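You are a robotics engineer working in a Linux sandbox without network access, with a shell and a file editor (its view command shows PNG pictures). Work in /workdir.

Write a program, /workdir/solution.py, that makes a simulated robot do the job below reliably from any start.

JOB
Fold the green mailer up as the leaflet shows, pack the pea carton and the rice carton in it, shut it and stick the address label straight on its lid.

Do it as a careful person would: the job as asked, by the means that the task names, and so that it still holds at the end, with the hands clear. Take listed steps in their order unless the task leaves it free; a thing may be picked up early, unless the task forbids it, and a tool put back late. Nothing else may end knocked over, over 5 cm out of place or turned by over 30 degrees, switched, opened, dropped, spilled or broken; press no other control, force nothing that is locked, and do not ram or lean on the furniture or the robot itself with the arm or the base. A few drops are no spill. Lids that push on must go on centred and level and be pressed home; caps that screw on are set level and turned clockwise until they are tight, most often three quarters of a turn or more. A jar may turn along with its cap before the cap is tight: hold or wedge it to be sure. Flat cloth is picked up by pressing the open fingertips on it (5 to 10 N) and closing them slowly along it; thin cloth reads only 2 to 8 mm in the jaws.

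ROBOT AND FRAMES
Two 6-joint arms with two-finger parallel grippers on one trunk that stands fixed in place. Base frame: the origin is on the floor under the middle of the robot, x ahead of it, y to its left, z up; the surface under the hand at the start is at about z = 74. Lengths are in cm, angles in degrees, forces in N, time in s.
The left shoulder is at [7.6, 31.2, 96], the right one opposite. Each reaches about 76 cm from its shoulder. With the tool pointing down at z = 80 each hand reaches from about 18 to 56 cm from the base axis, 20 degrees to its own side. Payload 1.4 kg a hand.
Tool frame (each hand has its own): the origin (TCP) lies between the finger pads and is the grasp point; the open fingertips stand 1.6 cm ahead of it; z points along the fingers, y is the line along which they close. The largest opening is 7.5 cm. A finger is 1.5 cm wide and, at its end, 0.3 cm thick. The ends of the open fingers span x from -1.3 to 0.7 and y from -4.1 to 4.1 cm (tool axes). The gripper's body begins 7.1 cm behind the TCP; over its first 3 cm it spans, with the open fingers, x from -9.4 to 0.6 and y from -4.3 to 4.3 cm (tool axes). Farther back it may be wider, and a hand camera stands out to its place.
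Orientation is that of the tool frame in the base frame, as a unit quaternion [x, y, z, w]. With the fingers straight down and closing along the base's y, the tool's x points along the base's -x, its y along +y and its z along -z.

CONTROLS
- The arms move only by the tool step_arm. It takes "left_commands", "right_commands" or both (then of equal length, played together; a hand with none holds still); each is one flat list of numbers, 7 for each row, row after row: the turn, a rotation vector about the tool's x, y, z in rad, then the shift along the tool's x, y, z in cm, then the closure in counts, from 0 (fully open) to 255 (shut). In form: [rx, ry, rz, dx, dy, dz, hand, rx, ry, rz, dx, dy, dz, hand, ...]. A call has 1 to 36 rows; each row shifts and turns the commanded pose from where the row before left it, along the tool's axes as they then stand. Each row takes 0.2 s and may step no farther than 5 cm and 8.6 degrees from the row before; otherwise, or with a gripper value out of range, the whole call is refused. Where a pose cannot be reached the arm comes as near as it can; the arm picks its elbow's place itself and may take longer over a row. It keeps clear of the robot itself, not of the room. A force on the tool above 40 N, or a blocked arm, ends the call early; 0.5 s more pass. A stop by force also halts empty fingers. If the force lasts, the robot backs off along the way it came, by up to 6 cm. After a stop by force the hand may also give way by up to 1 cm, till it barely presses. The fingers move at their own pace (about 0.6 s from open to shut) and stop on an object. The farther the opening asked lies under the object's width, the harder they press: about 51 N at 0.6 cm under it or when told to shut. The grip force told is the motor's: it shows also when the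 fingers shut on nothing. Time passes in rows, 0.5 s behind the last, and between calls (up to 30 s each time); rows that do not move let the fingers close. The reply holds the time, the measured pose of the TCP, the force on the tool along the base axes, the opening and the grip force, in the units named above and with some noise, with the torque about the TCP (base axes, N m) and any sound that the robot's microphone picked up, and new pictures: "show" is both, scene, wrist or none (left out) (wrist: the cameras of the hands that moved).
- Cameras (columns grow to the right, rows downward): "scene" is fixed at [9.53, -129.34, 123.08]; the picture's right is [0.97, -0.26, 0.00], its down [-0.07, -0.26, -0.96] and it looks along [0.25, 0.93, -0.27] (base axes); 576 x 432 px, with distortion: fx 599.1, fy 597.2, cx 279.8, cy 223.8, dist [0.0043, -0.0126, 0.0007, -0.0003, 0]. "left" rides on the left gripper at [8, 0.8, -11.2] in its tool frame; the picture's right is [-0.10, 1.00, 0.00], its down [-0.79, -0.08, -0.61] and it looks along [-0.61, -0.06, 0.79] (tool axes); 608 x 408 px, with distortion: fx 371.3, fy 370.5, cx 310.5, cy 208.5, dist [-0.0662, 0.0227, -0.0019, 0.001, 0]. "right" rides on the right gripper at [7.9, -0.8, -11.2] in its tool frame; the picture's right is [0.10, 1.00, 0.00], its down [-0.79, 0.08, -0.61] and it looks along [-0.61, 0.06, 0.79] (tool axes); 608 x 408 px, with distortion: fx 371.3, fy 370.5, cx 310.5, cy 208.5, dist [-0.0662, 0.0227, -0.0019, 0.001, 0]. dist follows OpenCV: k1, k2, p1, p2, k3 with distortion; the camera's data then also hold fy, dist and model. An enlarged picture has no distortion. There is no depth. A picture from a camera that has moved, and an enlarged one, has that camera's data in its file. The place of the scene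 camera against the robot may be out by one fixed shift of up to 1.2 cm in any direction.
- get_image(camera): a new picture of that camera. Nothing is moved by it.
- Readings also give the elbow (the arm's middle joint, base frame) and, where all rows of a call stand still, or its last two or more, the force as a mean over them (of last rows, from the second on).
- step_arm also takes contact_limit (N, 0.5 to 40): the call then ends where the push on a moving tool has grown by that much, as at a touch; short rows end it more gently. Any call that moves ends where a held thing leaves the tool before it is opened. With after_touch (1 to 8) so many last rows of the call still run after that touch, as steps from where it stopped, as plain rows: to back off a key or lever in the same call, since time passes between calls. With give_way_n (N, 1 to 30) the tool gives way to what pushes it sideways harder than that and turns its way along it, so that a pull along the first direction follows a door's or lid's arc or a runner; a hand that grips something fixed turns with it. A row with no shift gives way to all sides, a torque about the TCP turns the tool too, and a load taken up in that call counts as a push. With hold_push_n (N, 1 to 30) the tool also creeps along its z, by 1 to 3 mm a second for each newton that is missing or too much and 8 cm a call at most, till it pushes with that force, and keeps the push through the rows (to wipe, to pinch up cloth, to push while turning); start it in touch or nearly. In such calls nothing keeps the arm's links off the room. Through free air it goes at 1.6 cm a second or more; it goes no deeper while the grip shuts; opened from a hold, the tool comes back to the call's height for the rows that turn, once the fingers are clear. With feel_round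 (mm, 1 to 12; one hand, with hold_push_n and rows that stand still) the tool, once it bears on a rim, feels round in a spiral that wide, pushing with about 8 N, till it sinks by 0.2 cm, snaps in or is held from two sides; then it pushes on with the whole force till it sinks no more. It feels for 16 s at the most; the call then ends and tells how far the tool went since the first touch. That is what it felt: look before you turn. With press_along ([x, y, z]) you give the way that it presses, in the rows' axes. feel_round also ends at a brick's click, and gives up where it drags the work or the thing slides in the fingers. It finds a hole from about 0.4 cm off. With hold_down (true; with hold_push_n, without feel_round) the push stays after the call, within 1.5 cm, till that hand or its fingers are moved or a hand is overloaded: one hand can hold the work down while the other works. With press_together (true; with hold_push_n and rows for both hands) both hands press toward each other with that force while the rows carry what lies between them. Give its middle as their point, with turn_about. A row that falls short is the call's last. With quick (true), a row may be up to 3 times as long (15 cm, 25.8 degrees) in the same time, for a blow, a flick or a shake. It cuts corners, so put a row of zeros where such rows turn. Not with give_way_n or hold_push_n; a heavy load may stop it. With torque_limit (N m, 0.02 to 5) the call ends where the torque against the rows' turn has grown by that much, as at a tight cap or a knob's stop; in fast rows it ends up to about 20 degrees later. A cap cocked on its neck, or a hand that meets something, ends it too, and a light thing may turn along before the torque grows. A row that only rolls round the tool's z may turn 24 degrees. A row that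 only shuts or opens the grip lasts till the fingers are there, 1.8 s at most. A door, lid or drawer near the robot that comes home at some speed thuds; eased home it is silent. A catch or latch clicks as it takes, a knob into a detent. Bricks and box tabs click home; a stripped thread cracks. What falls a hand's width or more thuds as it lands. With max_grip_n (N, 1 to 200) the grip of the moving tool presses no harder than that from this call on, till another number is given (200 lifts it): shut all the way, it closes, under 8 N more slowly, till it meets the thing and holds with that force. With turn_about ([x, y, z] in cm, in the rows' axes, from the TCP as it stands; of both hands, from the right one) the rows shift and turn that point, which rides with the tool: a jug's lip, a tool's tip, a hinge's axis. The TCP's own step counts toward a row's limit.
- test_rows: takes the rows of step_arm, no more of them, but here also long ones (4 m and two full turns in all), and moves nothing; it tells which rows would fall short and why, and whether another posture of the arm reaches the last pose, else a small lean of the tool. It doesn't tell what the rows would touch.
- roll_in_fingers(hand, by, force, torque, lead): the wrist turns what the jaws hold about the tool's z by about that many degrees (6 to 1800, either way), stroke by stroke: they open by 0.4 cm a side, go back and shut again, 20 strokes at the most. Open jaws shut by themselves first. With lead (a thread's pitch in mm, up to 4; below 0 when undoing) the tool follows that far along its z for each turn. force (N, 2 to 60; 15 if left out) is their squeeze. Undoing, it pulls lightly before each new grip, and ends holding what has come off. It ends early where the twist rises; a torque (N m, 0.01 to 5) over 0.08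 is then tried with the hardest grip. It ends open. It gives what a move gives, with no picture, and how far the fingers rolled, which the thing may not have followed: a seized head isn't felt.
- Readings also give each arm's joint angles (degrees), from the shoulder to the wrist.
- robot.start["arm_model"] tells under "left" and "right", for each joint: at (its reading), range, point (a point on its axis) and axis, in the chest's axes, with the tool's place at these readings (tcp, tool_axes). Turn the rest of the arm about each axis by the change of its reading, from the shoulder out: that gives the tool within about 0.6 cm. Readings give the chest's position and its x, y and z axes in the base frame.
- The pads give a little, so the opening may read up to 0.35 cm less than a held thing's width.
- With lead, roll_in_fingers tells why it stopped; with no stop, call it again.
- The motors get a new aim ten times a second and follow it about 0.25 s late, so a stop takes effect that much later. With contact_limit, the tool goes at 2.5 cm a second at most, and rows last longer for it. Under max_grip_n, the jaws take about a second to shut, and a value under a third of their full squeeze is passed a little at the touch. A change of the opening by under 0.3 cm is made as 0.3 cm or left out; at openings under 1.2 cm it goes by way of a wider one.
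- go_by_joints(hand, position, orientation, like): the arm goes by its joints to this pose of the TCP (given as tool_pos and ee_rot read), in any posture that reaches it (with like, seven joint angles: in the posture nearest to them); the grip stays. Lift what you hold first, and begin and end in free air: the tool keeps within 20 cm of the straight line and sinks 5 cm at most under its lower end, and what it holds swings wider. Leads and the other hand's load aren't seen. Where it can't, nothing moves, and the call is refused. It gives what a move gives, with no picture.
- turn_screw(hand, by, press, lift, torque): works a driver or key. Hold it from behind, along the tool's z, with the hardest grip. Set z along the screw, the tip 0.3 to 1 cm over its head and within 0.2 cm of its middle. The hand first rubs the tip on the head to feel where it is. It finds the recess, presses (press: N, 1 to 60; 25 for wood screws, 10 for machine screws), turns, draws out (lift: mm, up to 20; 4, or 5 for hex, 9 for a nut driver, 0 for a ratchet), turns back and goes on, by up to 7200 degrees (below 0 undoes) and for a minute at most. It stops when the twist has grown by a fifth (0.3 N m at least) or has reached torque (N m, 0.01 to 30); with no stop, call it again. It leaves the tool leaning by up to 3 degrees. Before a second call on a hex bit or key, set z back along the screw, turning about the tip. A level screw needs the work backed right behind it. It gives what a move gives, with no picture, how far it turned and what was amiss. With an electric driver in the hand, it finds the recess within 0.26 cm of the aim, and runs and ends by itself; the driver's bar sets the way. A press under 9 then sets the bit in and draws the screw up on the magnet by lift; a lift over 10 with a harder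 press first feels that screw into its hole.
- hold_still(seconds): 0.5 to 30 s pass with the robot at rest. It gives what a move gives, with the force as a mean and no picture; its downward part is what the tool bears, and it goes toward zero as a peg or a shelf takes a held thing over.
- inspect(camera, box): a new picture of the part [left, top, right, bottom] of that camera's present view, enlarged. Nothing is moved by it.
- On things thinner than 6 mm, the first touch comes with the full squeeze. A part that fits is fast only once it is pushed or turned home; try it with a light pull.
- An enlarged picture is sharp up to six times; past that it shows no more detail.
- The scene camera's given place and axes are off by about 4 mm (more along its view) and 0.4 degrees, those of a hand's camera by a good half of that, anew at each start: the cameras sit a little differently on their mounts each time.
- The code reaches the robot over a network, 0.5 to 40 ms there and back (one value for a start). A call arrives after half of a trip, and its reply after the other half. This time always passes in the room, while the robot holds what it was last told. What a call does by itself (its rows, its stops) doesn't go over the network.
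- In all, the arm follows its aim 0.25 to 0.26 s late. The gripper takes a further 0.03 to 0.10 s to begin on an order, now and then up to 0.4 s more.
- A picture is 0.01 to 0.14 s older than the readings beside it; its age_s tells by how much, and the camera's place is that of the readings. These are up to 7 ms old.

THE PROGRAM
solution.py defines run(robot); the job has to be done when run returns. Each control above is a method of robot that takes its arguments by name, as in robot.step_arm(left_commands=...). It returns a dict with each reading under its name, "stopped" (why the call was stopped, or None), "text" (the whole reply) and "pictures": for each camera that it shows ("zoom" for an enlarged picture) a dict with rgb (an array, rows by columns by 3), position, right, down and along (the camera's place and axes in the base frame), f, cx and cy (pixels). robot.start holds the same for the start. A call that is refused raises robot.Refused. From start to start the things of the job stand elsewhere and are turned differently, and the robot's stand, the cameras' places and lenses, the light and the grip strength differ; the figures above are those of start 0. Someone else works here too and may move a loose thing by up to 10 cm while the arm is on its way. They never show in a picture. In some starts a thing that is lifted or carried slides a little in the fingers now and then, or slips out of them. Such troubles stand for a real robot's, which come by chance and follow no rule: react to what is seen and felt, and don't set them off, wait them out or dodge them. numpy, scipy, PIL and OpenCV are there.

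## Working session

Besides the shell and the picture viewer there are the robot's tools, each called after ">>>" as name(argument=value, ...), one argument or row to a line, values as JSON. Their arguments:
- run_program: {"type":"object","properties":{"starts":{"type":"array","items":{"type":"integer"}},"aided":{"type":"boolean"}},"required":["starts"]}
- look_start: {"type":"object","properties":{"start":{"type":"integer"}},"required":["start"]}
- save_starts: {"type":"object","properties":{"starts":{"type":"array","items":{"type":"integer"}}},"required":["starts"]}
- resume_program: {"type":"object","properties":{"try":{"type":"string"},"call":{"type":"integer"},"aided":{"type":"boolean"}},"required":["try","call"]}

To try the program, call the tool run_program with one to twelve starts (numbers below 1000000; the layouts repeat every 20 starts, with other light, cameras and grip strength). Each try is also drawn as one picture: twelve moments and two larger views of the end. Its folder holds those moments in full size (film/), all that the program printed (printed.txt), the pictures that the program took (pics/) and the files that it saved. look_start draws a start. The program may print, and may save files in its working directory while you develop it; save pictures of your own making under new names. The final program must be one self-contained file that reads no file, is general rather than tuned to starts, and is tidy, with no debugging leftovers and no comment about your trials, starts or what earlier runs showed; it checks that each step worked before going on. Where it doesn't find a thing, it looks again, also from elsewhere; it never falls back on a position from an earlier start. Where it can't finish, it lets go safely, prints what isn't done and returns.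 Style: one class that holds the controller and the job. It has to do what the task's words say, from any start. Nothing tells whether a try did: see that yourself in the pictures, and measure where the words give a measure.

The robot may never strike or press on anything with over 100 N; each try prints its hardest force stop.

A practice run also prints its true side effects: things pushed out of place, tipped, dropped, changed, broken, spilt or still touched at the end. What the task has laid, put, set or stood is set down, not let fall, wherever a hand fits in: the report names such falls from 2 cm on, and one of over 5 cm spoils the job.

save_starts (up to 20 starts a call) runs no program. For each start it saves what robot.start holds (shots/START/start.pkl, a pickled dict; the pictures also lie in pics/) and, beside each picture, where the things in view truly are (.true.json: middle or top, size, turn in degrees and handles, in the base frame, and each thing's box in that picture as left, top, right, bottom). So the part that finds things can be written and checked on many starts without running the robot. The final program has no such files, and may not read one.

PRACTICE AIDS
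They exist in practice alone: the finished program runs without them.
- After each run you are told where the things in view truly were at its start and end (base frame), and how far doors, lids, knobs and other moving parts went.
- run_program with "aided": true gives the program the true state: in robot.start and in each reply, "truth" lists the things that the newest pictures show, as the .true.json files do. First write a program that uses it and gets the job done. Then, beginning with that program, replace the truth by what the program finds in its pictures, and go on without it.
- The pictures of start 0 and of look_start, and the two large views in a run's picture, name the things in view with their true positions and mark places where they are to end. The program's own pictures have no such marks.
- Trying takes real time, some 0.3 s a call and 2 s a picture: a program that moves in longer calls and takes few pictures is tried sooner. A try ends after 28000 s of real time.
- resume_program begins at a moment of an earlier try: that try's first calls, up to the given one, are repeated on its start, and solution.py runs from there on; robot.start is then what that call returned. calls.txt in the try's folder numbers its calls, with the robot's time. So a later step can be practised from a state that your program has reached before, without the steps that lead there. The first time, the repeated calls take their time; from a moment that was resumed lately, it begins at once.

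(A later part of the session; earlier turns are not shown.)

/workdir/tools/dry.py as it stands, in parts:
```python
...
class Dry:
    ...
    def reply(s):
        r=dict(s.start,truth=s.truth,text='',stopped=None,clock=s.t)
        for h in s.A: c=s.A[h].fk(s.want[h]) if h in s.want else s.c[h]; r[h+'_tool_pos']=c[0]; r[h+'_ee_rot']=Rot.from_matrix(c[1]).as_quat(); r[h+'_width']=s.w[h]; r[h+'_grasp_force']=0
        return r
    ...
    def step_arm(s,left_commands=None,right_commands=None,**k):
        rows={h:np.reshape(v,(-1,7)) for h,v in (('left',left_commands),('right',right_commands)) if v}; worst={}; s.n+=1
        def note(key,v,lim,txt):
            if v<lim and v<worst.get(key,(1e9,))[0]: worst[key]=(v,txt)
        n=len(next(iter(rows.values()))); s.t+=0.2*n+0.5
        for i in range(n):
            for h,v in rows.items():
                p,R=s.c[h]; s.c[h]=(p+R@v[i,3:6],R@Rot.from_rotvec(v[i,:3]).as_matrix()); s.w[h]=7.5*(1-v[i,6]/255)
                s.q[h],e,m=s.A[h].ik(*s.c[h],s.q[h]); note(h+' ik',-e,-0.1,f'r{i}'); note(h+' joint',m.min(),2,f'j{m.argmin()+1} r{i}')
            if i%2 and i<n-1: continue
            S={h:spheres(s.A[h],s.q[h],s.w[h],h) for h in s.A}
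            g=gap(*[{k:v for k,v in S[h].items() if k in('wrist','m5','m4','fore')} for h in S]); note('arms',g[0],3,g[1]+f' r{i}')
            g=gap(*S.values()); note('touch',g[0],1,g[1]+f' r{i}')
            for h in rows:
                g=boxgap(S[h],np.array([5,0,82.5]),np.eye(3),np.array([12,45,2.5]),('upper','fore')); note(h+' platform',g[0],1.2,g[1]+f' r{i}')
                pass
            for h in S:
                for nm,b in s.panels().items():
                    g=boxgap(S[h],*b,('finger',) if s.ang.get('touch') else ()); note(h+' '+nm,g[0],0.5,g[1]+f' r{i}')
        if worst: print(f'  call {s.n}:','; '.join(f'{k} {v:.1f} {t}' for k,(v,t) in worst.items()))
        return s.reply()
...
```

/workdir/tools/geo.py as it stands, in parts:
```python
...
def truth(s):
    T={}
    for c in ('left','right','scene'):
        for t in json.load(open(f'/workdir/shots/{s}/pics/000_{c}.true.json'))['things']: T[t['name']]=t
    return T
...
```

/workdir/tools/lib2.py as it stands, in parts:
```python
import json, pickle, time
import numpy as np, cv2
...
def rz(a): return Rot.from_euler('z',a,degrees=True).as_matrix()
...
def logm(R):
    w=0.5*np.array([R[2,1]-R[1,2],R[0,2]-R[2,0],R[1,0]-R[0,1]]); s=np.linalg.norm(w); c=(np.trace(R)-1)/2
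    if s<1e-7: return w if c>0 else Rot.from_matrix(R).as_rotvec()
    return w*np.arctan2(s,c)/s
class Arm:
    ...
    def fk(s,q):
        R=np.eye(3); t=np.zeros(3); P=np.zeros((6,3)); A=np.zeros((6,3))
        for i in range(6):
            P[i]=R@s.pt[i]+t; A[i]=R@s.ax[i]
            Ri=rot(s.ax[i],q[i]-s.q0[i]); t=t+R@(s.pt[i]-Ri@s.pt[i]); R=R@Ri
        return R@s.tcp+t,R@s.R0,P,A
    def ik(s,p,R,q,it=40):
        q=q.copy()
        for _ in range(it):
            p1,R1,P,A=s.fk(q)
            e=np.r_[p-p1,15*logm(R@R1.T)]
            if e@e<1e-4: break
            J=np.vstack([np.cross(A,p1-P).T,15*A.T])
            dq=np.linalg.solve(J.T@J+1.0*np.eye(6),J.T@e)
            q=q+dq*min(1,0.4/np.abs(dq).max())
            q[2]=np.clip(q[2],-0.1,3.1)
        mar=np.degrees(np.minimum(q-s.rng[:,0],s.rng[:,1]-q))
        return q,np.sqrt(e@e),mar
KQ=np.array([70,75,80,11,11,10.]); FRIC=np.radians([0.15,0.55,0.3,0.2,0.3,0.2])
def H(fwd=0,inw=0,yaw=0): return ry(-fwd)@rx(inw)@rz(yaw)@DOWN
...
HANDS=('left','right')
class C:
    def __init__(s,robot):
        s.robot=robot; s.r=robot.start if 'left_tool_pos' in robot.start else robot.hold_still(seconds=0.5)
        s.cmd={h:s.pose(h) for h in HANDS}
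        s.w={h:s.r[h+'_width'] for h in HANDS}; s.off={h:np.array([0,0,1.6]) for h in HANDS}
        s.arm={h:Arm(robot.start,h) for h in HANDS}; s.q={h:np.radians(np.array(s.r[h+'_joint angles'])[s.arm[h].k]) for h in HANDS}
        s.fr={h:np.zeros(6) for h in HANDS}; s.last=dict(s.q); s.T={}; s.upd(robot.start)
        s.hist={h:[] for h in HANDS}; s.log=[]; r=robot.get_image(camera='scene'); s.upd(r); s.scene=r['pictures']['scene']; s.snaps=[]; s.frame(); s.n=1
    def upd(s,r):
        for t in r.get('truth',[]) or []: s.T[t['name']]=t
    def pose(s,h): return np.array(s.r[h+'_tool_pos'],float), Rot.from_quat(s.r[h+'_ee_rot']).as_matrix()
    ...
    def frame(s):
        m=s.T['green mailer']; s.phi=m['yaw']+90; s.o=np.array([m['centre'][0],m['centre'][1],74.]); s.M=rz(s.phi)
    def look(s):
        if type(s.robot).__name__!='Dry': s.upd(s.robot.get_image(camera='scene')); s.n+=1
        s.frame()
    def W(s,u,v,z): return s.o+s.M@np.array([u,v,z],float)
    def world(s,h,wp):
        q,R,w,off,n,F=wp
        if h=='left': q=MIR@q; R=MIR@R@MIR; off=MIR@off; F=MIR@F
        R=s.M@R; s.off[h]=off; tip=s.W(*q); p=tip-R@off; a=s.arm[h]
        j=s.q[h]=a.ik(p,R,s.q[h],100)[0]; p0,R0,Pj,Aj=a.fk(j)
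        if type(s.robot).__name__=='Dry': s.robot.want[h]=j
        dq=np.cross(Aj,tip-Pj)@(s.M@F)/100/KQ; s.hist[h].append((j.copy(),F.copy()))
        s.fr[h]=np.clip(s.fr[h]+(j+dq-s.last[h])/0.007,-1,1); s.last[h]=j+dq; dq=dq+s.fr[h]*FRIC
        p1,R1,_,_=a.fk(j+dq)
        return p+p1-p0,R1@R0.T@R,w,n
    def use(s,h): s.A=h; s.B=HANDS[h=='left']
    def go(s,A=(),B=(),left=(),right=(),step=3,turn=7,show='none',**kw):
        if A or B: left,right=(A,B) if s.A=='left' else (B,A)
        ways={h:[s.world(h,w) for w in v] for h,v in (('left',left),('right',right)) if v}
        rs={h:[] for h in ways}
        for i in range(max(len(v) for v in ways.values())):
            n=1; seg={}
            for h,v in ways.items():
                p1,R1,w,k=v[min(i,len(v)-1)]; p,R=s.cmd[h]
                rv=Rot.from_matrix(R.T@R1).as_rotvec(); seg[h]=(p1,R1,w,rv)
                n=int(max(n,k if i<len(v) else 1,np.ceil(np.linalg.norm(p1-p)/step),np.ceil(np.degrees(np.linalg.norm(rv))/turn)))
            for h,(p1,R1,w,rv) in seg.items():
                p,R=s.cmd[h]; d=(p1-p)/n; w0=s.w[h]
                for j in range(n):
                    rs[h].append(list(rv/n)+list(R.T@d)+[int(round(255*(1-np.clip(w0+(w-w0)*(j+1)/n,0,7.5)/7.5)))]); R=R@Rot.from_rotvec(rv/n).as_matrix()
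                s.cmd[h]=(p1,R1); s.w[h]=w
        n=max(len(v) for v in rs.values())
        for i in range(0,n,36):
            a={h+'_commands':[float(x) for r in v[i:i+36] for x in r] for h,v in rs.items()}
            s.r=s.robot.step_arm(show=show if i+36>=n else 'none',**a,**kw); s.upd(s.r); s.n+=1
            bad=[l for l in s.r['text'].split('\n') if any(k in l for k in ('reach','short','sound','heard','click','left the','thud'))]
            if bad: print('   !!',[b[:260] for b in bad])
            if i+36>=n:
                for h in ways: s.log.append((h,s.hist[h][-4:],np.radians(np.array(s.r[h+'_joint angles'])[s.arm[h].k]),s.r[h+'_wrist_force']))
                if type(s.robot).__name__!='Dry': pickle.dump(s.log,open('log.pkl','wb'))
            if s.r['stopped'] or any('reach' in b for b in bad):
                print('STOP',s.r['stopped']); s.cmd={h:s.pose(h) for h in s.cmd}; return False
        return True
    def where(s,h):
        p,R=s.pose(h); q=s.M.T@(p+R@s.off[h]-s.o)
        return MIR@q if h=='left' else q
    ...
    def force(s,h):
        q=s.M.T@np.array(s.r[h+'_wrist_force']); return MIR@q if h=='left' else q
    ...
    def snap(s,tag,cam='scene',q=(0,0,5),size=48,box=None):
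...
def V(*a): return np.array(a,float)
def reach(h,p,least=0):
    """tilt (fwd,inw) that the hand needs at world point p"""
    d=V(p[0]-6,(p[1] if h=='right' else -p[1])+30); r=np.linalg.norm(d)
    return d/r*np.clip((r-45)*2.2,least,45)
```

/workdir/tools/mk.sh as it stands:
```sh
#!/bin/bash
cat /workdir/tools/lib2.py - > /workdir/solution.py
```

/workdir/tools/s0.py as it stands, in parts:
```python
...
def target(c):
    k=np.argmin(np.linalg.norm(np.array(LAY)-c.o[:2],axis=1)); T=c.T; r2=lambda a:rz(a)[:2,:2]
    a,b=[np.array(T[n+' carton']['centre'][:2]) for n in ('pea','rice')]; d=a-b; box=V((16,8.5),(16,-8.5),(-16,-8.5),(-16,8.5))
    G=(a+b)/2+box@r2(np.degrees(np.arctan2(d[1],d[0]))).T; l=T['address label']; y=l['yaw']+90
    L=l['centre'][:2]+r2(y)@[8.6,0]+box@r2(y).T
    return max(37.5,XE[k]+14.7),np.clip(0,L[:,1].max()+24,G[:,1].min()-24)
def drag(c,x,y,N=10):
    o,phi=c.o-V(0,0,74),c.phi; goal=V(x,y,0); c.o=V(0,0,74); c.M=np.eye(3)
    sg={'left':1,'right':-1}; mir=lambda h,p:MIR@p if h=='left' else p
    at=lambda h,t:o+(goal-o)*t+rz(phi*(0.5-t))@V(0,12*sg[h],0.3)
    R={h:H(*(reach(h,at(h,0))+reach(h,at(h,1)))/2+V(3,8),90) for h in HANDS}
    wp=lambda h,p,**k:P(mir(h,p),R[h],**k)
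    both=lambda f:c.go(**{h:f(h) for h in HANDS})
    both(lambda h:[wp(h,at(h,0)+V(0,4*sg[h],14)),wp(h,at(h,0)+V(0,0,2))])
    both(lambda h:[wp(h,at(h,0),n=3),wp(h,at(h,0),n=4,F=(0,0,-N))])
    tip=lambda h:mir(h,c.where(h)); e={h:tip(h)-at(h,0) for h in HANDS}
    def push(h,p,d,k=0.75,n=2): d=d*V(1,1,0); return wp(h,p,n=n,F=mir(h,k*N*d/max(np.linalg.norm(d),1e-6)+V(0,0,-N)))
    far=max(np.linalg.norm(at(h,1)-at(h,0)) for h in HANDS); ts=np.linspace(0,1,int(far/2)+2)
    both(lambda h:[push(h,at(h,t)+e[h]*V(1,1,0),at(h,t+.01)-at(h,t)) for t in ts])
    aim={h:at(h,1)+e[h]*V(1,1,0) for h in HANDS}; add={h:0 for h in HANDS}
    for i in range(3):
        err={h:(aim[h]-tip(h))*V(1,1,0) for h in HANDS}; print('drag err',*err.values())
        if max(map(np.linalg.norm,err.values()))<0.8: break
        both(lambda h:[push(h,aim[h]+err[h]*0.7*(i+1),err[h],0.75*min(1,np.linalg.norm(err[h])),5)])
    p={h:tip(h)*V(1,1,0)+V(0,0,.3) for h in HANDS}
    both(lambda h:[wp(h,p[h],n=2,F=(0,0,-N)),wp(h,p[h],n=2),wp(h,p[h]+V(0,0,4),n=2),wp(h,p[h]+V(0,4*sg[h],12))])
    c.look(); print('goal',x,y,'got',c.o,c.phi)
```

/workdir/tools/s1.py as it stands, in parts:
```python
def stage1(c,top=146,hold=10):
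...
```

```bash
cd /workdir; python3 - <<'EOF'
s=open('tools/lib2.py').read()
a=s.index("    def ik(s,p,R,q,it=40):"); b=s.index("KQ=np.array")
s=s[:a]+'''    def ik(s,p,R,q,it=40,lead=0):
        lo=s.rng[:,0]+np.radians([3,3,10,2.5,3,3])-lead; hi=s.rng[:,1]-np.radians([3,3,3,2.5,3,3])-lead; q=np.clip(q,lo,hi)
        for _ in range(it):
            p1,R1,P,A=s.fk(q); e=np.r_[p-p1,6*logm(R@R1.T)]; J=np.vstack([np.cross(A,p1-P).T,6*A.T])
            for k in range(2):
                dq=np.linalg.solve(J.T@J+0.3*np.eye(6),J.T@e); out=((q<=lo)&(dq<0))|((q>=hi)&(dq>0))
                if not out.any(): break
                J[:,out]=0
            q=np.clip(q+dq*min(1,0.3/max(np.abs(dq).max(),1e-9)),lo,hi)
            if np.abs(dq).max()<2e-3: break
        return q,np.linalg.norm(e[:3]),np.degrees(np.linalg.norm(e[3:])/6)
'''+s[b:]
a=s.index("    def world(s,h,wp):"); b=s.index("    def where(s,h):")
s=s[:a]+'''    def world(s,h,wp):
        q,R,w,off,n,F=wp
        if h=='left': q=MIR@q; R=MIR@R@MIR; off=MIR@off; F=MIR@F
        R=s.M@R
        return dict(p=s.W(*q)-R@off,R=R,w=w,off=off,F=s.M@F,n=n)
    def command(s,h,t):
        a=s.arm[h]; j,ep,er=a.ik(t['p']+s.bias[h],t['R'],s.q[h],30,s.lead[h]); s.q[h]=j; p0,R0,Pj,Aj=a.fk(j)
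        s.short[h]=np.maximum(s.short[h],(ep,er))
        if type(s.robot).__name__=='Dry': s.robot.want[h]=j
        dq=np.cross(Aj,p0+R0@t['off']-Pj)@t['F']/100/KQ
        s.fr[h]=np.clip(s.fr[h]+(j+dq-s.last[h])/0.007,-1,1); s.last[h]=j+dq; s.lead[h]=dq+s.fr[h]*FRIC
        return a.fk(j+s.lead[h])[:2]
    def use(s,h): s.A=h; s.B=HANDS[h=='left']
    def rest(s,h):
        p,R=s.pose(h); s.q[h]=np.radians(np.array(s.r[h+'_joint angles'])[s.arm[h].k]); s.last[h]=s.q[h]; s.lead[h]=np.zeros(6); s.bias[h]=np.zeros(3)
        s.t[h]=dict(p=p,R=R,w=s.t[h]['w'] if h in s.t else s.r[h+'_width'],off=s.t[h]['off'] if h in s.t else V(0,0,1.6),F=np.zeros(3),n=1)
    def go(s,A=(),B=(),left=(),right=(),step=3,turn=7,show='none',**kw):
        if A or B: left,right=(A,B) if s.A=='left' else (B,A)
        ways={h:[s.world(h,w) for w in v] for h,v in (('left',left),('right',right)) if v}
        rs={h:[] for h in ways}; track={h:[] for h in ways}; s.short={h:np.zeros(2) for h in ways}
        for i in range(max(len(v) for v in ways.values())):
            n=1; seg={}
            for h,v in ways.items():
                a,b=s.t[h],v[min(i,len(v)-1)]; rv=Rot.from_matrix(a['R'].T@b['R']).as_rotvec(); seg[h]=(a,b,rv); s.t[h]=b
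                n=int(max(n,b['n'] if i<len(v) else 1,np.ceil(np.linalg.norm(b['p']-a['p'])/step),np.ceil(np.degrees(np.linalg.norm(rv))/turn),np.ceil(np.linalg.norm(b['F']-a['F'])/5)))
            for f in np.arange(1,n+1)/n:
                d={}
                for h,(a,b,rv) in seg.items():
                    t={k:a[k]+f*(b[k]-a[k]) for k in ('p','w','off','F')}; t['R']=a['R']@Rot.from_rotvec(rv*f).as_matrix()
                    p1,R1=s.command(h,t); p,R=s.cmd[h]; d[h]=(p1-p,Rot.from_matrix(R.T@R1).as_rotvec(),int(round(255*(1-np.clip(t['w'],0,7.5)/7.5))))
                k=int(max(max(np.linalg.norm(x[0])/4.8,np.linalg.norm(x[1])/0.145) for x in d.values()))+1
                for h,(dp,rv,g) in d.items():
                    for _ in range(k):
                        p,R=s.cmd[h]; rs[h].append([*rv/k,*R.T@dp/k,g]); s.cmd[h]=(p+dp/k,R@Rot.from_rotvec(rv/k).as_matrix()); track[h].append(s.cmd[h])
        for h,(ep,er) in s.short.items():
            if ep>0.5 or er>2.5: print(f'   short {h} {ep:.1f}cm {er:.0f}deg')
        n=max(len(v) for v in rs.values())
        for i in range(0,n,36):
            a={h+'_commands':[float(x) for r in v[i:i+36] for x in r] for h,v in rs.items()}
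            s.r=s.robot.step_arm(show=show if i+36>=n else 'none',**a,**kw); s.upd(s.r); s.n+=1
            bad=[l for l in s.r['text'].split('\\n') if any(k in l for k in ('reach','short','sound','heard','click','left the','thud'))]
            if bad: print('   !!',[b[:200] for b in bad])
            if s.r['stopped']:
                print('STOP',s.r['stopped'][:120])
                for h in HANDS: s.cmd[h]=s.pose(h); s.rest(h)
                return False
            m=re.search(r'out of reach.*?row (\\d+)',s.r['text'])
            if m:
                for h in ways: s.cmd[h]=track[h][i+int(m.group(1))-1]; s.rest(h)
                return False
        return True
'''+s[b:]
s=s.replace("import json, pickle, time","import json, pickle, time, re")
s=s.replace("        s.w={h:s.r[h+'_width'] for h in HANDS}; s.off={h:np.array([0,0,1.6]) for h in HANDS}\n","")
s=s.replace("s.hist={h:[] for h in HANDS}; s.log=[]; ","s.t={}; s.lead={}; s.bias={}; [s.rest(h) for h in HANDS]; ")
s=s.replace("p+R@s.off[h]-s.o","p+R@s.t[h]['off']-s.o")
open('tools/lib3.py','w').write(s)
open('tools/mk.sh','w').write("#!/bin/bash\ncat /workdir/tools/lib3.py - > /workdir/solution.py\n")
s=open('tools/s0.py').read()
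a=s.index("def drag(")
s=s[:a]+'''def drag(c,x,y,N=13):
    o,phi=c.o-V(0,0,74),c.phi; c.o=V(0,0,74); c.M=np.eye(3)
    sg={'left':1,'right':-1}; mir=lambda h,p:MIR@p if h=='left' else p
    spot={h:V(np.clip(-phi/6,-3.5,3.5)*-sg[h],18.3*sg[h],0.3) for h in HANDS}
    src={h:o+rz(phi)@spot[h] for h in HANDS}; dst={h:V(x,y,0)+spot[h] for h in HANDS}
    R={h:H(*(reach(h,src[h])+reach(h,dst[h]))/2+V(3,4),90) for h in HANDS}
    wp=lambda h,p,**k:P(mir(h,p),R[h],**k)
    both=lambda f:c.go(**{h:f(h) for h in HANDS})
    both(lambda h:[wp(h,src[h]+V(0,0,14)),wp(h,src[h]+V(0,0,2))])
    both(lambda h:[wp(h,src[h],n=3),wp(h,src[h],n=4,F=(0,0,-N))])
    tip=lambda h:mir(h,c.where(h))*V(1,1,0)+V(0,0,0.3)
    aim={h:dst[h]+tip(h)-src[h] for h in HANDS}; k={h:0.5 for h in HANDS}
    for i in range(45):
        p={h:tip(h) for h in HANDS}; mid=sum(p.values())/2; d=p['left']-p['right']; g=aim['left']-aim['right']
        turn=np.degrees(np.arctan2(np.cross(d,g)[2],d@g)); shift=sum(aim.values())/2-mid
        way={h:shift+np.radians(turn)*np.cross(V(0,0,1),p[h]-mid) for h in HANDS}; L={h:np.linalg.norm(way[h]) for h in HANDS}; far=max(L.values())
        if far<0.7: break
        lead={h:way[h]*min(1,2/far) for h in HANDS}
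        both(lambda h:[wp(h,p[h]+lead[h],n=2,F=mir(h,k[h]*N*way[h]/max(L[h],0.5*far)+V(0,0,-N)))])
        for h in HANDS:
            got=(tip(h)-p[h])@way[h]/L[h]; k[h]=np.clip(k[h]+0.06*(0.6*np.linalg.norm(lead[h])-got+0.2),0.3,0.9)
        if i%4==0: print(i,f'{far:.1f}',*[f'{k[h]:.2f} {np.round(c.force(h))}' for h in HANDS])
    p={h:tip(h) for h in HANDS}
    both(lambda h:[wp(h,p[h],n=3,F=(0,0,-N)),wp(h,p[h],n=2),wp(h,p[h]+V(0,0,4),n=2),wp(h,p[h]+V(0,0,12))])
    c.look(); print('goal',round(x,1),round(y,1),'got',c.o,c.phi,'steps',i)
'''
open('tools/s0.py','w').write(s)
EOF
sed -i 's/s.q\[h\],e,m=s.A\[h\].ik(\*s.c\[h\],s.q\[h\])/s.q[h],e,m=s.A[h].ik(*s.c[h],s.q[h])/' tools/dry.py
(cat tools/s0.py tools/s1.py; cat <<'EOF'
def run(robot):
    c=C(robot); g=target(c)
    for i in range(3):
        if np.linalg.norm(c.o[:2]-g)>1.5 or abs(c.phi)>3: drag(c,*g)
        if type(robot).__name__=='Dry': break
    c.snap('dragged'); stage1(c)
EOF
) | tools/mk.sh; time python3 tools/dry.py 48.4,-8.8,-1 35.3,-3.7,-57 38,0,0 2>&1 | cut -c1-200
```

```text
== 48.4,-8.8,-1
0 8.8 0.46 [0. 0. 0.] 0.46 [-1.  0.  1.]
4 0.8 0.35 [0. 0. 0.] 0.35 [-1.  0.  1.]
goal 48.7 0.0 got [48.4 -8.8 74. ] -1.0 steps 5
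-- dragged
  call 10: arms 2.6 m5-fore r8
  call 11: arms 2.6 m5-fore r0
  call 12: arms 2.9 m5-fore r0
   short left 6.1cm 4deg
lift 2 0 6 [ 1.9 -0.2  8.1] True
-- up
   short left 5.7cm 3deg
  call 14: arms 2.9 m5-fore r4
-- rest
-- under
-- pinch
-- down
-- fold
-- front
t 59
== 35.3,-3.7,-57
  call 1: right platform -0.5 body r16
  call 2: right platform -1.5 body r6
  call 3: right platform 0.4 body r0
0 20.1 0.46 [0. 0. 0.] 0.47 [-1.  0.  1.]
4 11.9 0.32 [0. 0. 0.] 0.33 [-1.  0.  1.]
8 4.5 0.30 [0. 0. 0.] 0.30 [-1.  0.  1.]
goal 37.5 0.0 got [35.3 -3.7 74. ] -57.0 steps 10
-- dragged
  call 15: right platform 0.1 cam r8
lift 2 0 6 [ 2.2 -0.   8.5] True
-- up
-- rest
   short left 0.4cm 23deg
-- under
   short left 0.3cm 16deg
-- pinch
   short left 0.3cm 16deg
-- down
   short left 0.7cm 37deg
-- fold
   short left 0.6cm 33deg
  call 25: left joint 2.0 j4 r0
-- front
t 63
== 38,0,0
-- dragged
lift 2 0 6 [ 2.2 -0.   8.5] True
-- up
-- rest
  call 7: left platform 0.1 body r10
-- under
-- pinch
-- down
-- fold
-- front
t 45
real	0m2.043s
user	0m2.074s
sys	0m0.072s
```

```bash
cd /workdir; sed 's/        s.short\[h\]=np.maximum/        if ep>0.3 or er>2: print(h,np.degrees(j),np.degrees(s.lead[h]),round(ep,1),round(er,1))\n        s.short[h]=np.maximum/' solution.py > /tmp/sol.py; sed 's#/workdir/solution.py#/tmp/sol.py#' tools/dry.py > /tmp/dry.py; python3 /tmp/dry.py 48.4,-8.8,-1 | grep ^left | head; python3 -c "
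import pickle,numpy as np
st=pickle.load(open('shots/9/start.pkl','rb')); print(st['arm_model']['left']['range'],st['arm_model']['left']['axis'])"
```

```text
left [ 46.   80.5  14.5  86.8  85.1 -45.4] [-1.6 -1.  -1.2 -6.6  3.1 -1.5] 0.3 2.7
left [ 45.5  79.1  15.7  86.5  84.3 -45.9] [-1.6 -1.3 -0.6 -6.9  3.1 -1.5] 1.9 1.0
left [ 45.1  77.8  16.6  86.3  83.5 -46.4] [-1.6 -1.2 -0.5 -7.3  3.1 -1.6] 3.0 0.4
left [ 44.5  76.7  16.8  86.9  82.6 -47. ] [-1.6 -1.1 -0.5 -7.4  3.1 -1.6] 6.1 2.9
left [ 44.   74.5  19.9  85.   81.8 -47.6] [-1.5 -1.  -0.4 -7.3  3.  -1.6] 4.9 0.8
left [ 43.5  72.5  22.6  83.5  80.9 -48.1] [-1.5 -0.8 -0.4 -7.6  3.  -1.6] 4.1 3.7
left [ 44.8  76.4  16.8  86.8  83.6 -46.8] [-1.5 -0.7 -0.4 -7.7  3.  -1.6] 5.7 3.3
left [ 46.2  78.9  14.9  87.   86.5 -45.1] [-0.8  0.5 -0.7 -5.3  2.7 -0.8] 0.2 2.5
[[-148.0, 173.0], [-88.0, 118.0], [0.0, 0.0], [2.0, 175.0], [-88.0, 88.0], [2.0, 178.0], [-118.0, 118.0]] [[0.0, 0.0, -1.0], [0.5231, 0.8523, 0.0], [0.0, 0.0, 0.0], [0.5231, 0.8523, 0.0], [0.5231, 0.8523, 0.0], [0.8522, -0.5231, -0.0085], [0.0111, 0.0019, 0.9999]]
```

```bash
cd /workdir; sed -i 's/dq=np.linalg.solve(J.T@J+0.3\*np.eye(6),J.T@e)/dq=np.linalg.solve(J.T@J+(0.2+12*min(np.linalg.norm(e),1))*np.eye(6),J.T@e)/; s/np.radians(\[3,3,10,2.5,3,3\])/np.radians([3,3,15,2.5,3,3])/' tools/lib3.py
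sed -i 's#/2+V(3,4),90) for h in HANDS}#/2+V(3-np.clip(3*(29-src[h][0]),0,18),4),90) for h in HANDS}#' tools/s0.py
cat > tools/r1.py <<'EOF'
def place(c):
    g=target(c)
    for i in range(3):
        if np.linalg.norm(c.o[:2]-g)>1.5 or abs(c.phi)>3: drag(c,*g)
        if type(c.robot).__name__=='Dry': c.robot.truth[0].update(centre=[*g,74],yaw=-90); c.upd(c.robot.reply()); c.frame(); break
    c.snap('dragged')
EOF
cat tools/r1.py >> tools/s0.py
(cat tools/s0.py tools/s1.py; cat <<'EOF'
def run(robot):
    c=C(robot); place(c); stage1(c)
EOF
) | tools/mk.sh; time python3 tools/dry.py 48.4,-8.8,-39 35.3,-3.7,-57  2>&1 | cut -c1-200
```

```text
== 48.4,-8.8,-39
0 18.4 0.46 [0. 0. 0.] 0.48 [-1.  0.  1.]
4 9.1 0.32 [0. 0. 0.] 0.38 [-1.  0.  1.]
8 1.0 0.30 [0. 0. 0.] 0.30 [-1.  0.  1.]
goal 48.7 0.0 got [48.4 -8.8 74. ] -39.0 steps 9
-- dragged
lift 2 0 6 [ 2.2 -0.   8.5] True
-- up
-- rest
-- under
-- pinch
-- down
-- fold
-- front
t 63
== 35.3,-3.7,-57
0 20.1 0.46 [0. 0. 0.] 0.47 [-1.  0.  1.]
4 11.9 0.32 [0. 0. 0.] 0.33 [-1.  0.  1.]
8 4.5 0.30 [0. 0. 0.] 0.30 [-1.  0.  1.]
goal 37.5 0.0 got [35.3 -3.7 74. ] -57.0 steps 10
-- dragged
lift 2 0 6 [ 2.2 -0.   8.5] True
-- up
-- rest
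  call 20: left platform -0.4 body r10
-- under
-- pinch
-- down
-- fold
-- front
t 61
real	0m1.620s
user	0m1.765s
sys	0m0.037s
```

>>> run_program(
  starts=[2,7,0],
  aided=true,
)

```text
start 2: the program ran to its end; ended at 103 s after 57 calls; force stops 0; side effects: none; picture: runs/035_start2/film.png
truly, at the start (base frame, cm): green mailer middle [48.4, -8.8, 74.1], turned -129.0 degrees; pea carton middle [51.5, 21.0, 76.3], turned -82.0 degrees; green mailer inside top [48.7, -9.1, 74.3], turned -129.0 degrees; rice carton middle [62.4, 22.0, 76.3], turned -89.0 degrees; address label middle [46.7, -54.3, 82.4], turned -76.0 degrees; green mailer right front ear middle [33.6, -13.2, 74.1], turned to -0.0 degrees (shut 90.0, open 0.0); green mailer right wall top middle [38.2, -21.2, 74.1], turned to 0.0 degrees (shut 90.0, open 0.0); green mailer right inner wall middle [36.4, -23.5, 74.1], turned to 0.0 degrees (shut 90.0, open 0.0); green mailer right outer wall middle [40.1, -18.9, 74.1], turned to 0.0 degrees (shut 90.0, open 0.0); green mailer front wall middle [41.6, -3.3, 74.1], turned to 0.0 degrees (shut 90.0, open 0.0); green mailer right back ear middle [47.0, -24.2, 74.1], turned to 0.0 degrees (shut 90.0, open 0.0); green mailer back wall middle [55.2, -14.4, 74.1], turned to -0.0 degrees (shut 90.0, open 0.0); green mailer right lid wing middle [55.0, -28.6, 74.1], turned to 0.0 degrees (shut 90.0, open 0.0); green mailer left front ear middle [49.7, 6.5, 74.1], turned to -0.0 degrees (shut 90.0, open 0.0); green mailer left outer wall middle [56.6, 1.2, 74.1], turned to 0.0 degrees (shut 90.0, open 0.0); green mailer lid middle [61.9, -19.9, 74.1], turned to 0.0 degrees (shut 90.0, open 0.0)
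truly, at the end (base frame, cm): green mailer middle [49.1, -12.7, 74.2], turned -94.0 degrees; pea carton middle [51.5, 21.0, 76.3], turned -82.0 degrees; green mailer inside top [49.5, -12.7, 74.3], turned -94.0 degrees; rice carton middle [62.4, 22.0, 76.3], turned -89.0 degrees; address label middle [46.7, -54.3, 82.4], turned -76.0 degrees; green mailer left front ear middle [41.3, 0.5, 74.2], turned to 0.1 degrees (shut 90.0, open 0.0); green mailer right inner wall middle [47.9, -31.6, 74.2], turned to 0.2 degrees (shut 90.0, open 0.0); green mailer right wall top middle [48.1, -28.7, 74.2], turned to -0.2 degrees (shut 90.0, open 0.0); green mailer right back ear middle [57.0, -25.9, 74.2], turned to 0.2 degrees (shut 90.0, open 0.0); green mailer front wall middle [40.4, -12.1, 74.2], turned to -0.0 degrees (shut 90.0, open 0.0); green mailer right outer wall middle [48.3, -25.7, 74.2], turned to 0.1 degrees (shut 90.0, open 0.0); green mailer left outer wall middle [50.0, 0.3, 74.2], turned to 0.2 degrees (shut 90.0, open 0.0); green mailer left wall top middle [50.2, 3.3, 74.2], turned to -0.1 degrees (shut 90.0, open 0.0); label feeder middle [50.3, -53.4, 78.6], turned -76.0 degrees; green mailer left inner wall middle [50.4, 6.2, 74.2], turned to 0.1 degrees (shut 90.0, open 0.0); parcel label board middle [55.0, -52.1, 75.9], turned -76.0 degrees
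truly, parts that move: green mailer right front ear turns from 90 (shut) to 0 (open) degrees: -0 at the start, -0 to -0 on the way, 0 at the end; green mailer right wall top turns from 90 (shut) to 0 (open) degrees: 0 at the start, -0.4 to 0 on the way, -0.2 at the end; green mailer right inner wall turns from 90 (shut) to 0 (open) degrees: 0 at the start, 0 to 0.4 on the way, 0.2 at the end; green mailer right outer wall turns from 90 (shut) to 0 (open) degrees: 0 at the start, -0.1 to 0.1 on the way, 0.1 at the end; green mailer front wall turns from 90 (shut) to 0 (open) degrees: 0 at the start, 0 to 0.1 on the way, -0 at the end; green mailer right back ear turns from 90 (shut) to 0 (open) degrees: 0 at the start, 0 to 0.2 on the way, 0.2 at the end; green mailer back wall turns from 90 (shut) to 0 (open) degrees: -0 at the start, -0 to -0 on the way, -0 at the end; green mailer right lid wing turns from 90 (shut) to 0 (open) degrees: 0 at the start, 0 to 0.1 on the way, 0.1 at the end
ded pose is now the measured on
STOP stopped in row 4 (left hand): the arm was blocked (hand on something outside); the commanded pose is now the measured on
4 7.0 0.47 [2. 0. 1.] 0.40 [1. 0. 0.]
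STOP stopped in row 4 (left hand): the arm was blocked (hand on something outside); the commanded pose is now the measured on
8 1.3 0.35 [-0. -2.  8.] 0.46 [-1.  1. 19.]
12 0.8 0.40 [ 0. -4.  8.] 0.51 [-3.  1.  9.]
STOP stopped in row 6 (right hand): the arm was blocked (hand on something outside); the commanded pose is now the measured o
STOP stopped in row 5 (right hand): the arm was blocked (hand on something outside); the commanded pose is now the measured o
STOP stopped in row 5 (right hand): the arm was blocked (hand on something outside); the commanded pose is now the measured o
STOP stopped in row 5 (right hand): the arm was blocked (hand on something outside); the commanded pose is now the measured o
16 2.7 0.45 [ 0. -0. -0.] 0.80 [1. 1. 4.]
STOP stopped in row 5 (right hand): the arm was blocked (hand on something outside); the commanded pose is now the measured o
STOP stopped in row 5 (right hand): the arm was blocked (hand on something outside); the commanded pose is now the measured o
STOP stopped in row 5 (right hand): the arm was blocked (hand on something outside); the commanded pose is now the measured o
STOP stopped in row 5 (right hand): the arm was blocked (hand on something outside); the commanded pose is now the measured o
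20 1.0 0.56 [-1.  1.  1.] 0.90 [1. 1. 6.]
goal 48.7 -12.4 got [ 47.9 -12.6  74. ] -7.0 steps 21
STOP stopped in row 2 (left hand): the arm was blocked (hand on something outside); the commanded pose is now the measured on
0 3.0 0.53 [ 1. -0.  0.] 0.58 [-0. -1.  1.]
4 0.8 0.43 [-5. -6.  9.] 0.63 [-1.  3. 18.]
goal 48.7 -12.4 got [ 48.5 -12.6  74. ] -3.0 steps 5
[36] dragged  | 48.5 -12.6 -3.0 
edge L[-7.6 -3.7  0.5] F[ 5  4 -1] w7.01 t[9 5] R[ 8.7 -2.8  0.2] F[ 0  0 24] w0.00 t[18 33]
   short left 0.2cm 8deg
   short left 0.5cm 18deg
lift 2 0 6 [ 2.7 -0.1  8.8] True
[42] up  | 48.7 -12.5 -4.0 
   short left 0.4cm 13deg
[44] rest  | 48.7 -12.5 -4.0 
under L[-3.2 -6.6 11.8] F[-3 -1 -2] w5.95 t[37 46]
[46] under  | 48.7 -12.5 -4.0 
pinch L[-3.4 -6.6 12. ] F[ 3  1 -1] w0.00 t[37 45]
[48] pinch  | 48.7 -12.5 -4.0 
down L[-8.6 -8.3  0.1] F[-5 -2  2] w0.00 t[-4 41]
[51] down  | 48.8 -12.5 -4.0 
   short left 0.2cm 5deg
fold L[-5.5 -7.7 -1. ] F[ 7  2 -1] w0.00 t[-51  45]
[54] fold  | 48.9 -12.6 -4.0 
[57] front  | 49.1 -12.7 -4.0

start 7: the program ran to its end; ended at 84 s after 53 calls; force stops 0; side effects: none; picture: runs/035_start7/film.png
truly, at the start (base frame, cm): green mailer middle [35.3, -3.7, 74.1], turned -147.0 degrees; pea carton middle [40.9, 38.5, 76.3], turned 138.0 degrees; green mailer inside top [35.5, -4.1, 74.3], turned -147.0 degrees; rice carton middle [33.2, 30.7, 76.3], turned 131.0 degrees; address label middle [36.1, -44.1, 82.4], turned -85.0 degrees; green mailer right back ear middle [29.3, -17.9, 74.1], turned to 0.0 degrees (shut 90.0, open 0.0); green mailer right outer wall middle [24.4, -10.8, 74.1], turned to 0.0 degrees (shut 90.0, open 0.0); green mailer back wall middle [40.1, -11.2, 74.1], turned to -0.0 degrees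 (shut 90.0, open 0.0); green mailer right wall top middle [21.9, -12.4, 74.1], turned to 0.0 degrees (shut 90.0, open 0.0); green mailer right inner wall middle [19.4, -14.0, 74.1], turned to 0.0 degrees (shut 90.0, open 0.0); green mailer right lid wing middle [35.5, -24.6, 74.1], turned to 0.0 degrees (shut 90.0, open 0.0); green mailer right front ear middle [19.9, -3.3, 74.1], turned to -0.0 degrees (shut 90.0, open 0.0); green mailer lid middle [44.8, -18.4, 74.1], turned to 0.0 degrees (shut 90.0, open 0.0); green mailer front wall middle [30.6, 3.6, 74.1], turned to 0.0 degrees (shut 90.0, open 0.0); green mailer left front ear middle [41.3, 10.4, 74.1], turned to -0.0 degrees (shut 90.0, open 0.0); parcel goods board middle [37.0, 34.6, 75.9], turned 135.0 degrees
truly, at the end (base frame, cm): green mailer middle [37.4, -6.7, 74.3], turned -93.0 degrees; pea carton middle [40.9, 38.5, 76.3], turned 138.0 degrees; green mailer inside top [37.8, -6.7, 74.5], turned -93.0 degrees; rice carton middle [33.2, 30.7, 76.3], turned 131.0 degrees; address label middle [36.1, -44.1, 82.4], turned -85.0 degrees; green mailer left front ear middle [29.3, 6.4, 74.7], turned to 0.1 degrees (shut 90.0, open 0.0); green mailer left outer wall middle [38.0, 6.3, 74.4], turned to 0.8 degrees (shut 90.0, open 0.0); green mailer left wall top middle [38.1, 9.2, 74.4], turned to -0.2 degrees (shut 90.0, open 0.0); green mailer left inner wall middle [38.2, 12.2, 74.5], turned to 0.2 degrees (shut 90.0, open 0.0); label feeder middle [39.8, -43.8, 78.6], turned -85.0 degrees; green mailer front wall middle [28.6, -6.3, 74.7], turned to 1.1 degrees (shut 90.0, open 0.0); green mailer right inner wall middle [36.5, -25.6, 74.5], turned to 0.2 degrees (shut 90.0, open 0.0); green mailer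 left back ear middle [46.6, 5.6, 74.3], turned to 0.3 degrees (shut 90.0, open 0.0); green mailer right back ear middle [45.5, -19.8, 74.3], turned to 0.3 degrees (shut 90.0, open 0.0); green mailer right wall top middle [36.7, -22.7, 74.4], turned to -0.2 degrees (shut 90.0, open 0.0); parcel label board middle [44.7, -43.4, 75.9], turned -85.0 degrees
truly, parts that move: green mailer right back ear turns from 90 (shut) to 0 (open) degrees: 0 at the start, 0 to 0.3 on the way, 0.3 at the end; green mailer right outer wall turns from 90 (shut) to 0 (open) degrees: 0 at the start, 0 to 2.1 on the way, 1.8 at the end; green mailer back wall turns from 90 (shut) to 0 (open) degrees: -0 at the start, -0 to 26.3 on the way, 3.4 at the end; green mailer right wall top turns from 90 (shut) to 0 (open) degrees: 0 at the start, -0.3 to 0 on the way, -0.2 at the end; green mailer right inner wall turns from 90 (shut) to 0 (open) degrees: 0 at the start, 0 to 0.3 on the way, 0.2 at the end; green mailer right lid wing turns from 90 (shut) to 0 (open) degrees: 0 at the start, 0 to 0.2 on the way, 0.2 at the end; green mailer right front ear turns from 90 (shut) to 0 (open) degrees: -0 at the start, -0 to 0.2 on the way, 0.2 at the end; green mailer lid turns from 90 (shut) to 0 (open) degrees: 0 at the start, 0 to 0.3 on the way, 0.3 at the end
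0 22.2 0.43 [ 0.  4. 13.] 0.43 [-5.  3. 11.]
4 14.0 0.40 [ 6.  1. 12.] 0.37 [-5.  4. 12.]
8 8.6 0.40 [ 7.  0. 13.] 0.40 [-8.  1. 11.]
12 3.5 0.41 [ 6. -0. 12.] 0.43 [-6.  1. 13.]
goal 37.5 -6.8 got [36.7 -6.9 74. ] -7.0 steps 15
0 3.0 0.47 [ 8.  2. 12.] 0.53 [-10.   0.  17.]
goal 37.5 -6.8 got [37.3 -6.8 74. ] -4.0 steps 3
0 1.5 0.45 [ 7.  2. 11.] 0.50 [-9.  0. 14.]
goal 37.5 -6.8 got [37.2 -6.8 74. ] -2.0 steps 1
[33] dragged  | 37.2 -6.8 -2.0 
edge L[-11.4  -4.4   0.4] F[-12  -6   4] w7.05 t[2 0] R[ 8.7 -3.2  0.2] F[ 0  0 22] w0.00 t[ 5 31]
lift 2 0 6 [ 2.2 -0.2  8.2] True
[39] up bw=26 fw=5 | 38.0 -6.8 -3.0 27
[41] rest bw=7 | 37.4 -6.8 -3.0 7
   !! ["left hand out of reach, approached as far as the arm can: row 11 (row 11: the arm would meet the robot's body; short by 2.0 cm and 0.0 degrees)"]
under L[-12.4  -7.2   3. ] F[-1 -2  3] w6.09 t[34 45]
[43] under bw=7 | 37.4 -6.8 -3.0 7
pinch L[-2.9 -6.8 14.1] F[-1  1 -3] w0.00 t[38 46]
[45] pinch bw=7 | 37.4 -6.7 -3.0 7
down L[-7.5 -8.9  2.8] F[1 1 0] w0.00 t[-2 41]
[48] down bw=6 | 37.4 -6.7 -3.0 6
fold L[-3.8 -8.   1.4] F[-3  0  3] w0.00 t[-53  42]
[50] fold bw=3 | 37.4 -6.7 -3.0 1
[53] front bw=3 | 37.4 -6.7 -3.0 2

start 0: the program ran to its end; ended at 58 s after 30 calls; force stops 0; side effects: none; picture: runs/035_start0/film.png
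truly, at the start (base frame, cm): green mailer middle [42.0, -0.3, 74.1], turned -75.0 degrees; pea carton middle [38.1, 30.7, 76.3], turned -78.0 degrees; green mailer inside top [42.4, -0.2, 74.3], turned -75.0 degrees; rice carton middle [49.0, 32.3, 76.3], turned -85.0 degrees; address label middle [36.8, -44.4, 82.4], turned -67.0 degrees; green mailer right front ear middle [36.9, -14.8, 74.1], turned to -0.0 degrees (shut 90.0, open 0.0); green mailer front wall middle [33.5, -2.6, 74.1], turned to 0.0 degrees (shut 90.0, open 0.0); green mailer right outer wall middle [45.4, -12.8, 74.1], turned to 0.0 degrees (shut 90.0, open 0.0); green mailer right wall top middle [46.2, -15.7, 74.1], turned to 0.0 degrees (shut 90.0, open 0.0); green mailer right inner wall middle [46.9, -18.5, 74.1], turned to 0.0 degrees (shut 90.0, open 0.0); green mailer left front ear middle [30.3, 9.7, 74.1], turned to -0.0 degrees (shut 90.0, open 0.0); green mailer right back ear middle [53.7, -10.3, 74.1], turned to 0.0 degrees (shut 90.0, open 0.0); green mailer back wall middle [50.5, 2.0, 74.1], turned to -0.0 degrees (shut 90.0, open 0.0); green mailer left outer wall middle [38.6, 12.3, 74.1], turned to 0.0 degrees (shut 90.0, open 0.0); parcel goods board middle [43.6, 31.5, 75.9], turned -81.0 degrees; green mailer left wall top middle [37.8, 15.2, 74.1], turned to 0.0 degrees (shut 90.0, open 0.0)
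truly, at the end (base frame, cm): green mailer middle [39.3, -2.5, 74.2], turned -86.0 degrees; pea carton middle [38.1, 30.7, 76.3], turned -78.0 degrees; green mailer inside top [39.7, -2.5, 74.3], turned -86.0 degrees; rice carton middle [49.0, 32.3, 76.3], turned -85.0 degrees; address label middle [36.8, -44.4, 82.4], turned -67.0 degrees; green mailer left front ear middle [32.1, 9.8, 76.7], turned to -1.1 degrees (shut 90.0, open 0.0); green mailer left outer wall middle [38.5, 10.5, 74.2], turned to 0.6 degrees (shut 90.0, open 0.0); green mailer left wall top middle [38.3, 13.4, 74.2], turned to -0.2 degrees (shut 90.0, open 0.0); green mailer left inner wall middle [38.1, 16.4, 74.2], turned to 0.2 degrees (shut 90.0, open 0.0); green mailer front wall middle [32.9, -2.9, 76.8], turned to 83.6 degrees (shut 90.0, open 0.0); green mailer left back ear middle [47.1, 10.7, 74.9], turned to 0.1 degrees (shut 90.0, open 0.0); green mailer right inner wall middle [40.5, -21.4, 74.2], turned to 0.2 degrees (shut 90.0, open 0.0); green mailer right back ear middle [48.7, -14.7, 74.9], turned to 0.1 degrees (shut 90.0, open 0.0); green mailer right wall top middle [40.4, -18.5, 74.2], turned to -0.1 degrees (shut 90.0, open 0.0); green mailer right lid wing middle [57.2, -12.5, 77.5], turned to 0.2 degrees (shut 90.0, open 0.0); parcel label board middle [44.7, -41.0, 75.9], turned -67.0 degrees
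truly, parts that move: green mailer right front ear turns from 90 (shut) to 0 (open) degrees: -0 at the start, -0 to -0 on the way, 0 at the end; green mailer front wall turns from 90 (shut) to 0 (open) degrees: 0 at the start, -0.1 to 140.9 on the way, 83.6 at the end; green mailer right outer wall turns from 90 (shut) to 0 (open) degrees: 0 at the start, -1.7 to 2.4 on the way, -1.7 at the end; green mailer right wall top turns from 90 (shut) to 0 (open) degrees: 0 at the start, -0.2 to 0 on the way, -0.1 at the end; green mailer right inner wall turns from 90 (shut) to 0 (open) degrees: 0 at the start, 0 to 0.3 on the way, 0.2 at the end; green mailer left front ear turns from 90 (shut) to 0 (open) degrees: -0 at the start, -10 to 0.2 on the way, -1.1 at the end; green mailer right back ear turns from 90 (shut) to 0 (open) degrees: 0 at the start, 0 to 0.1 on the way, 0.1 at the end; green mailer back wall turns from 90 (shut) to 0 (open) degrees: -0 at the start, -0 to 42.7 on the way, 17.2 at the end
0 8.4 0.48 [-7. -6. 12.] 0.41 [ 6.  4. 11.]
goal 39.2 -3.2 got [39.4 -2.8 74. ] 2.0 steps 4
[10] dragged  | 39.4 -2.8 2.0 
edge L[-11.2  -4.2   0.1] F[-5 -2  1] w7.00 t[3 1] R[ 8.3 -3.6 -0.1] F[-1 -1 21] w0.00 t[ 4 31]
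lift 2 0 6 [ 2.2 -0.2  8.4] True
[16] up bw=26 fw=5 | 40.2 -2.8 2.0 27
[18] rest bw=6 | 39.5 -2.8 2.0 6
under L[-4.9 -6.2 11. ] F[-6  0 -3] w5.98 t[32 46]
[20] under bw=42 fw=7 | 41.2 -2.7 2.0 43
pinch L[-4.4 -6.2 11.2] F[2 1 0] w0.26 t[34 46]
[22] pinch bw=43 fw=10 | 41.3 -2.6 1.0 43
down L[-5.6 -6.2  3.5] F[-4 -4 10] w0.26 t[ 1 46]
[25] down bw=17 fw=86 | 40.5 -2.4 4.0 
fold L[-2.5 -6.2  2.9] F[-5 -2 11] w0.27 t[-54  47]
[27] fold bw=17 fw=140 lfe=-4 | 40.4 -2.5 3.0 
[30] front bw=17 fw=84 | 39.3 -2.5 4.0
```

```bash
cd /workdir; head -8 runs/035_start2/printed.txt | cut -c1-150; head -16 runs/035_start2/calls.txt | cut -c1-330
```

```text
STOP stopped in row 2 (left hand): the arm was blocked (hand on something outside); the commanded pose is now the measured on
0 14.9 0.48 [ 3.  1. -1.] 0.49 [1. 1. 1.]
STOP stopped in row 4 (left hand): the arm was blocked (hand on something outside); the commanded pose is now the measured on
STOP stopped in row 4 (left hand): the arm was blocked (hand on something outside); the commanded pose is now the measured on
STOP stopped in row 4 (left hand): the arm was blocked (hand on something outside); the commanded pose is now the measured on
STOP stopped in row 4 (left hand): the arm was blocked (hand on something outside); the commanded pose is now the measured on
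4 7.0 0.47 [2. 0. 1.] 0.40 [1. 0. 0.]
STOP stopped in row 4 (left hand): the arm was blocked (hand on something outside); the commanded pose is now the measured on
1 0.0 s get_image
2 4.6 s step_arm
3 6.5 s step_arm
4 8.0 s step_arm
5 9.8 s step_arm
6 11.6 s step_arm
7 13.4 s step_arm
8 15.2 s step_arm
9 17.1 s step_arm
10 18.2 s step_arm
11 19.1 s step_arm
12 20.0 s step_arm
13 21.1 s step_arm
14 22.0 s step_arm
15 22.9 s step_arm
16 23.8 s step_arm
```

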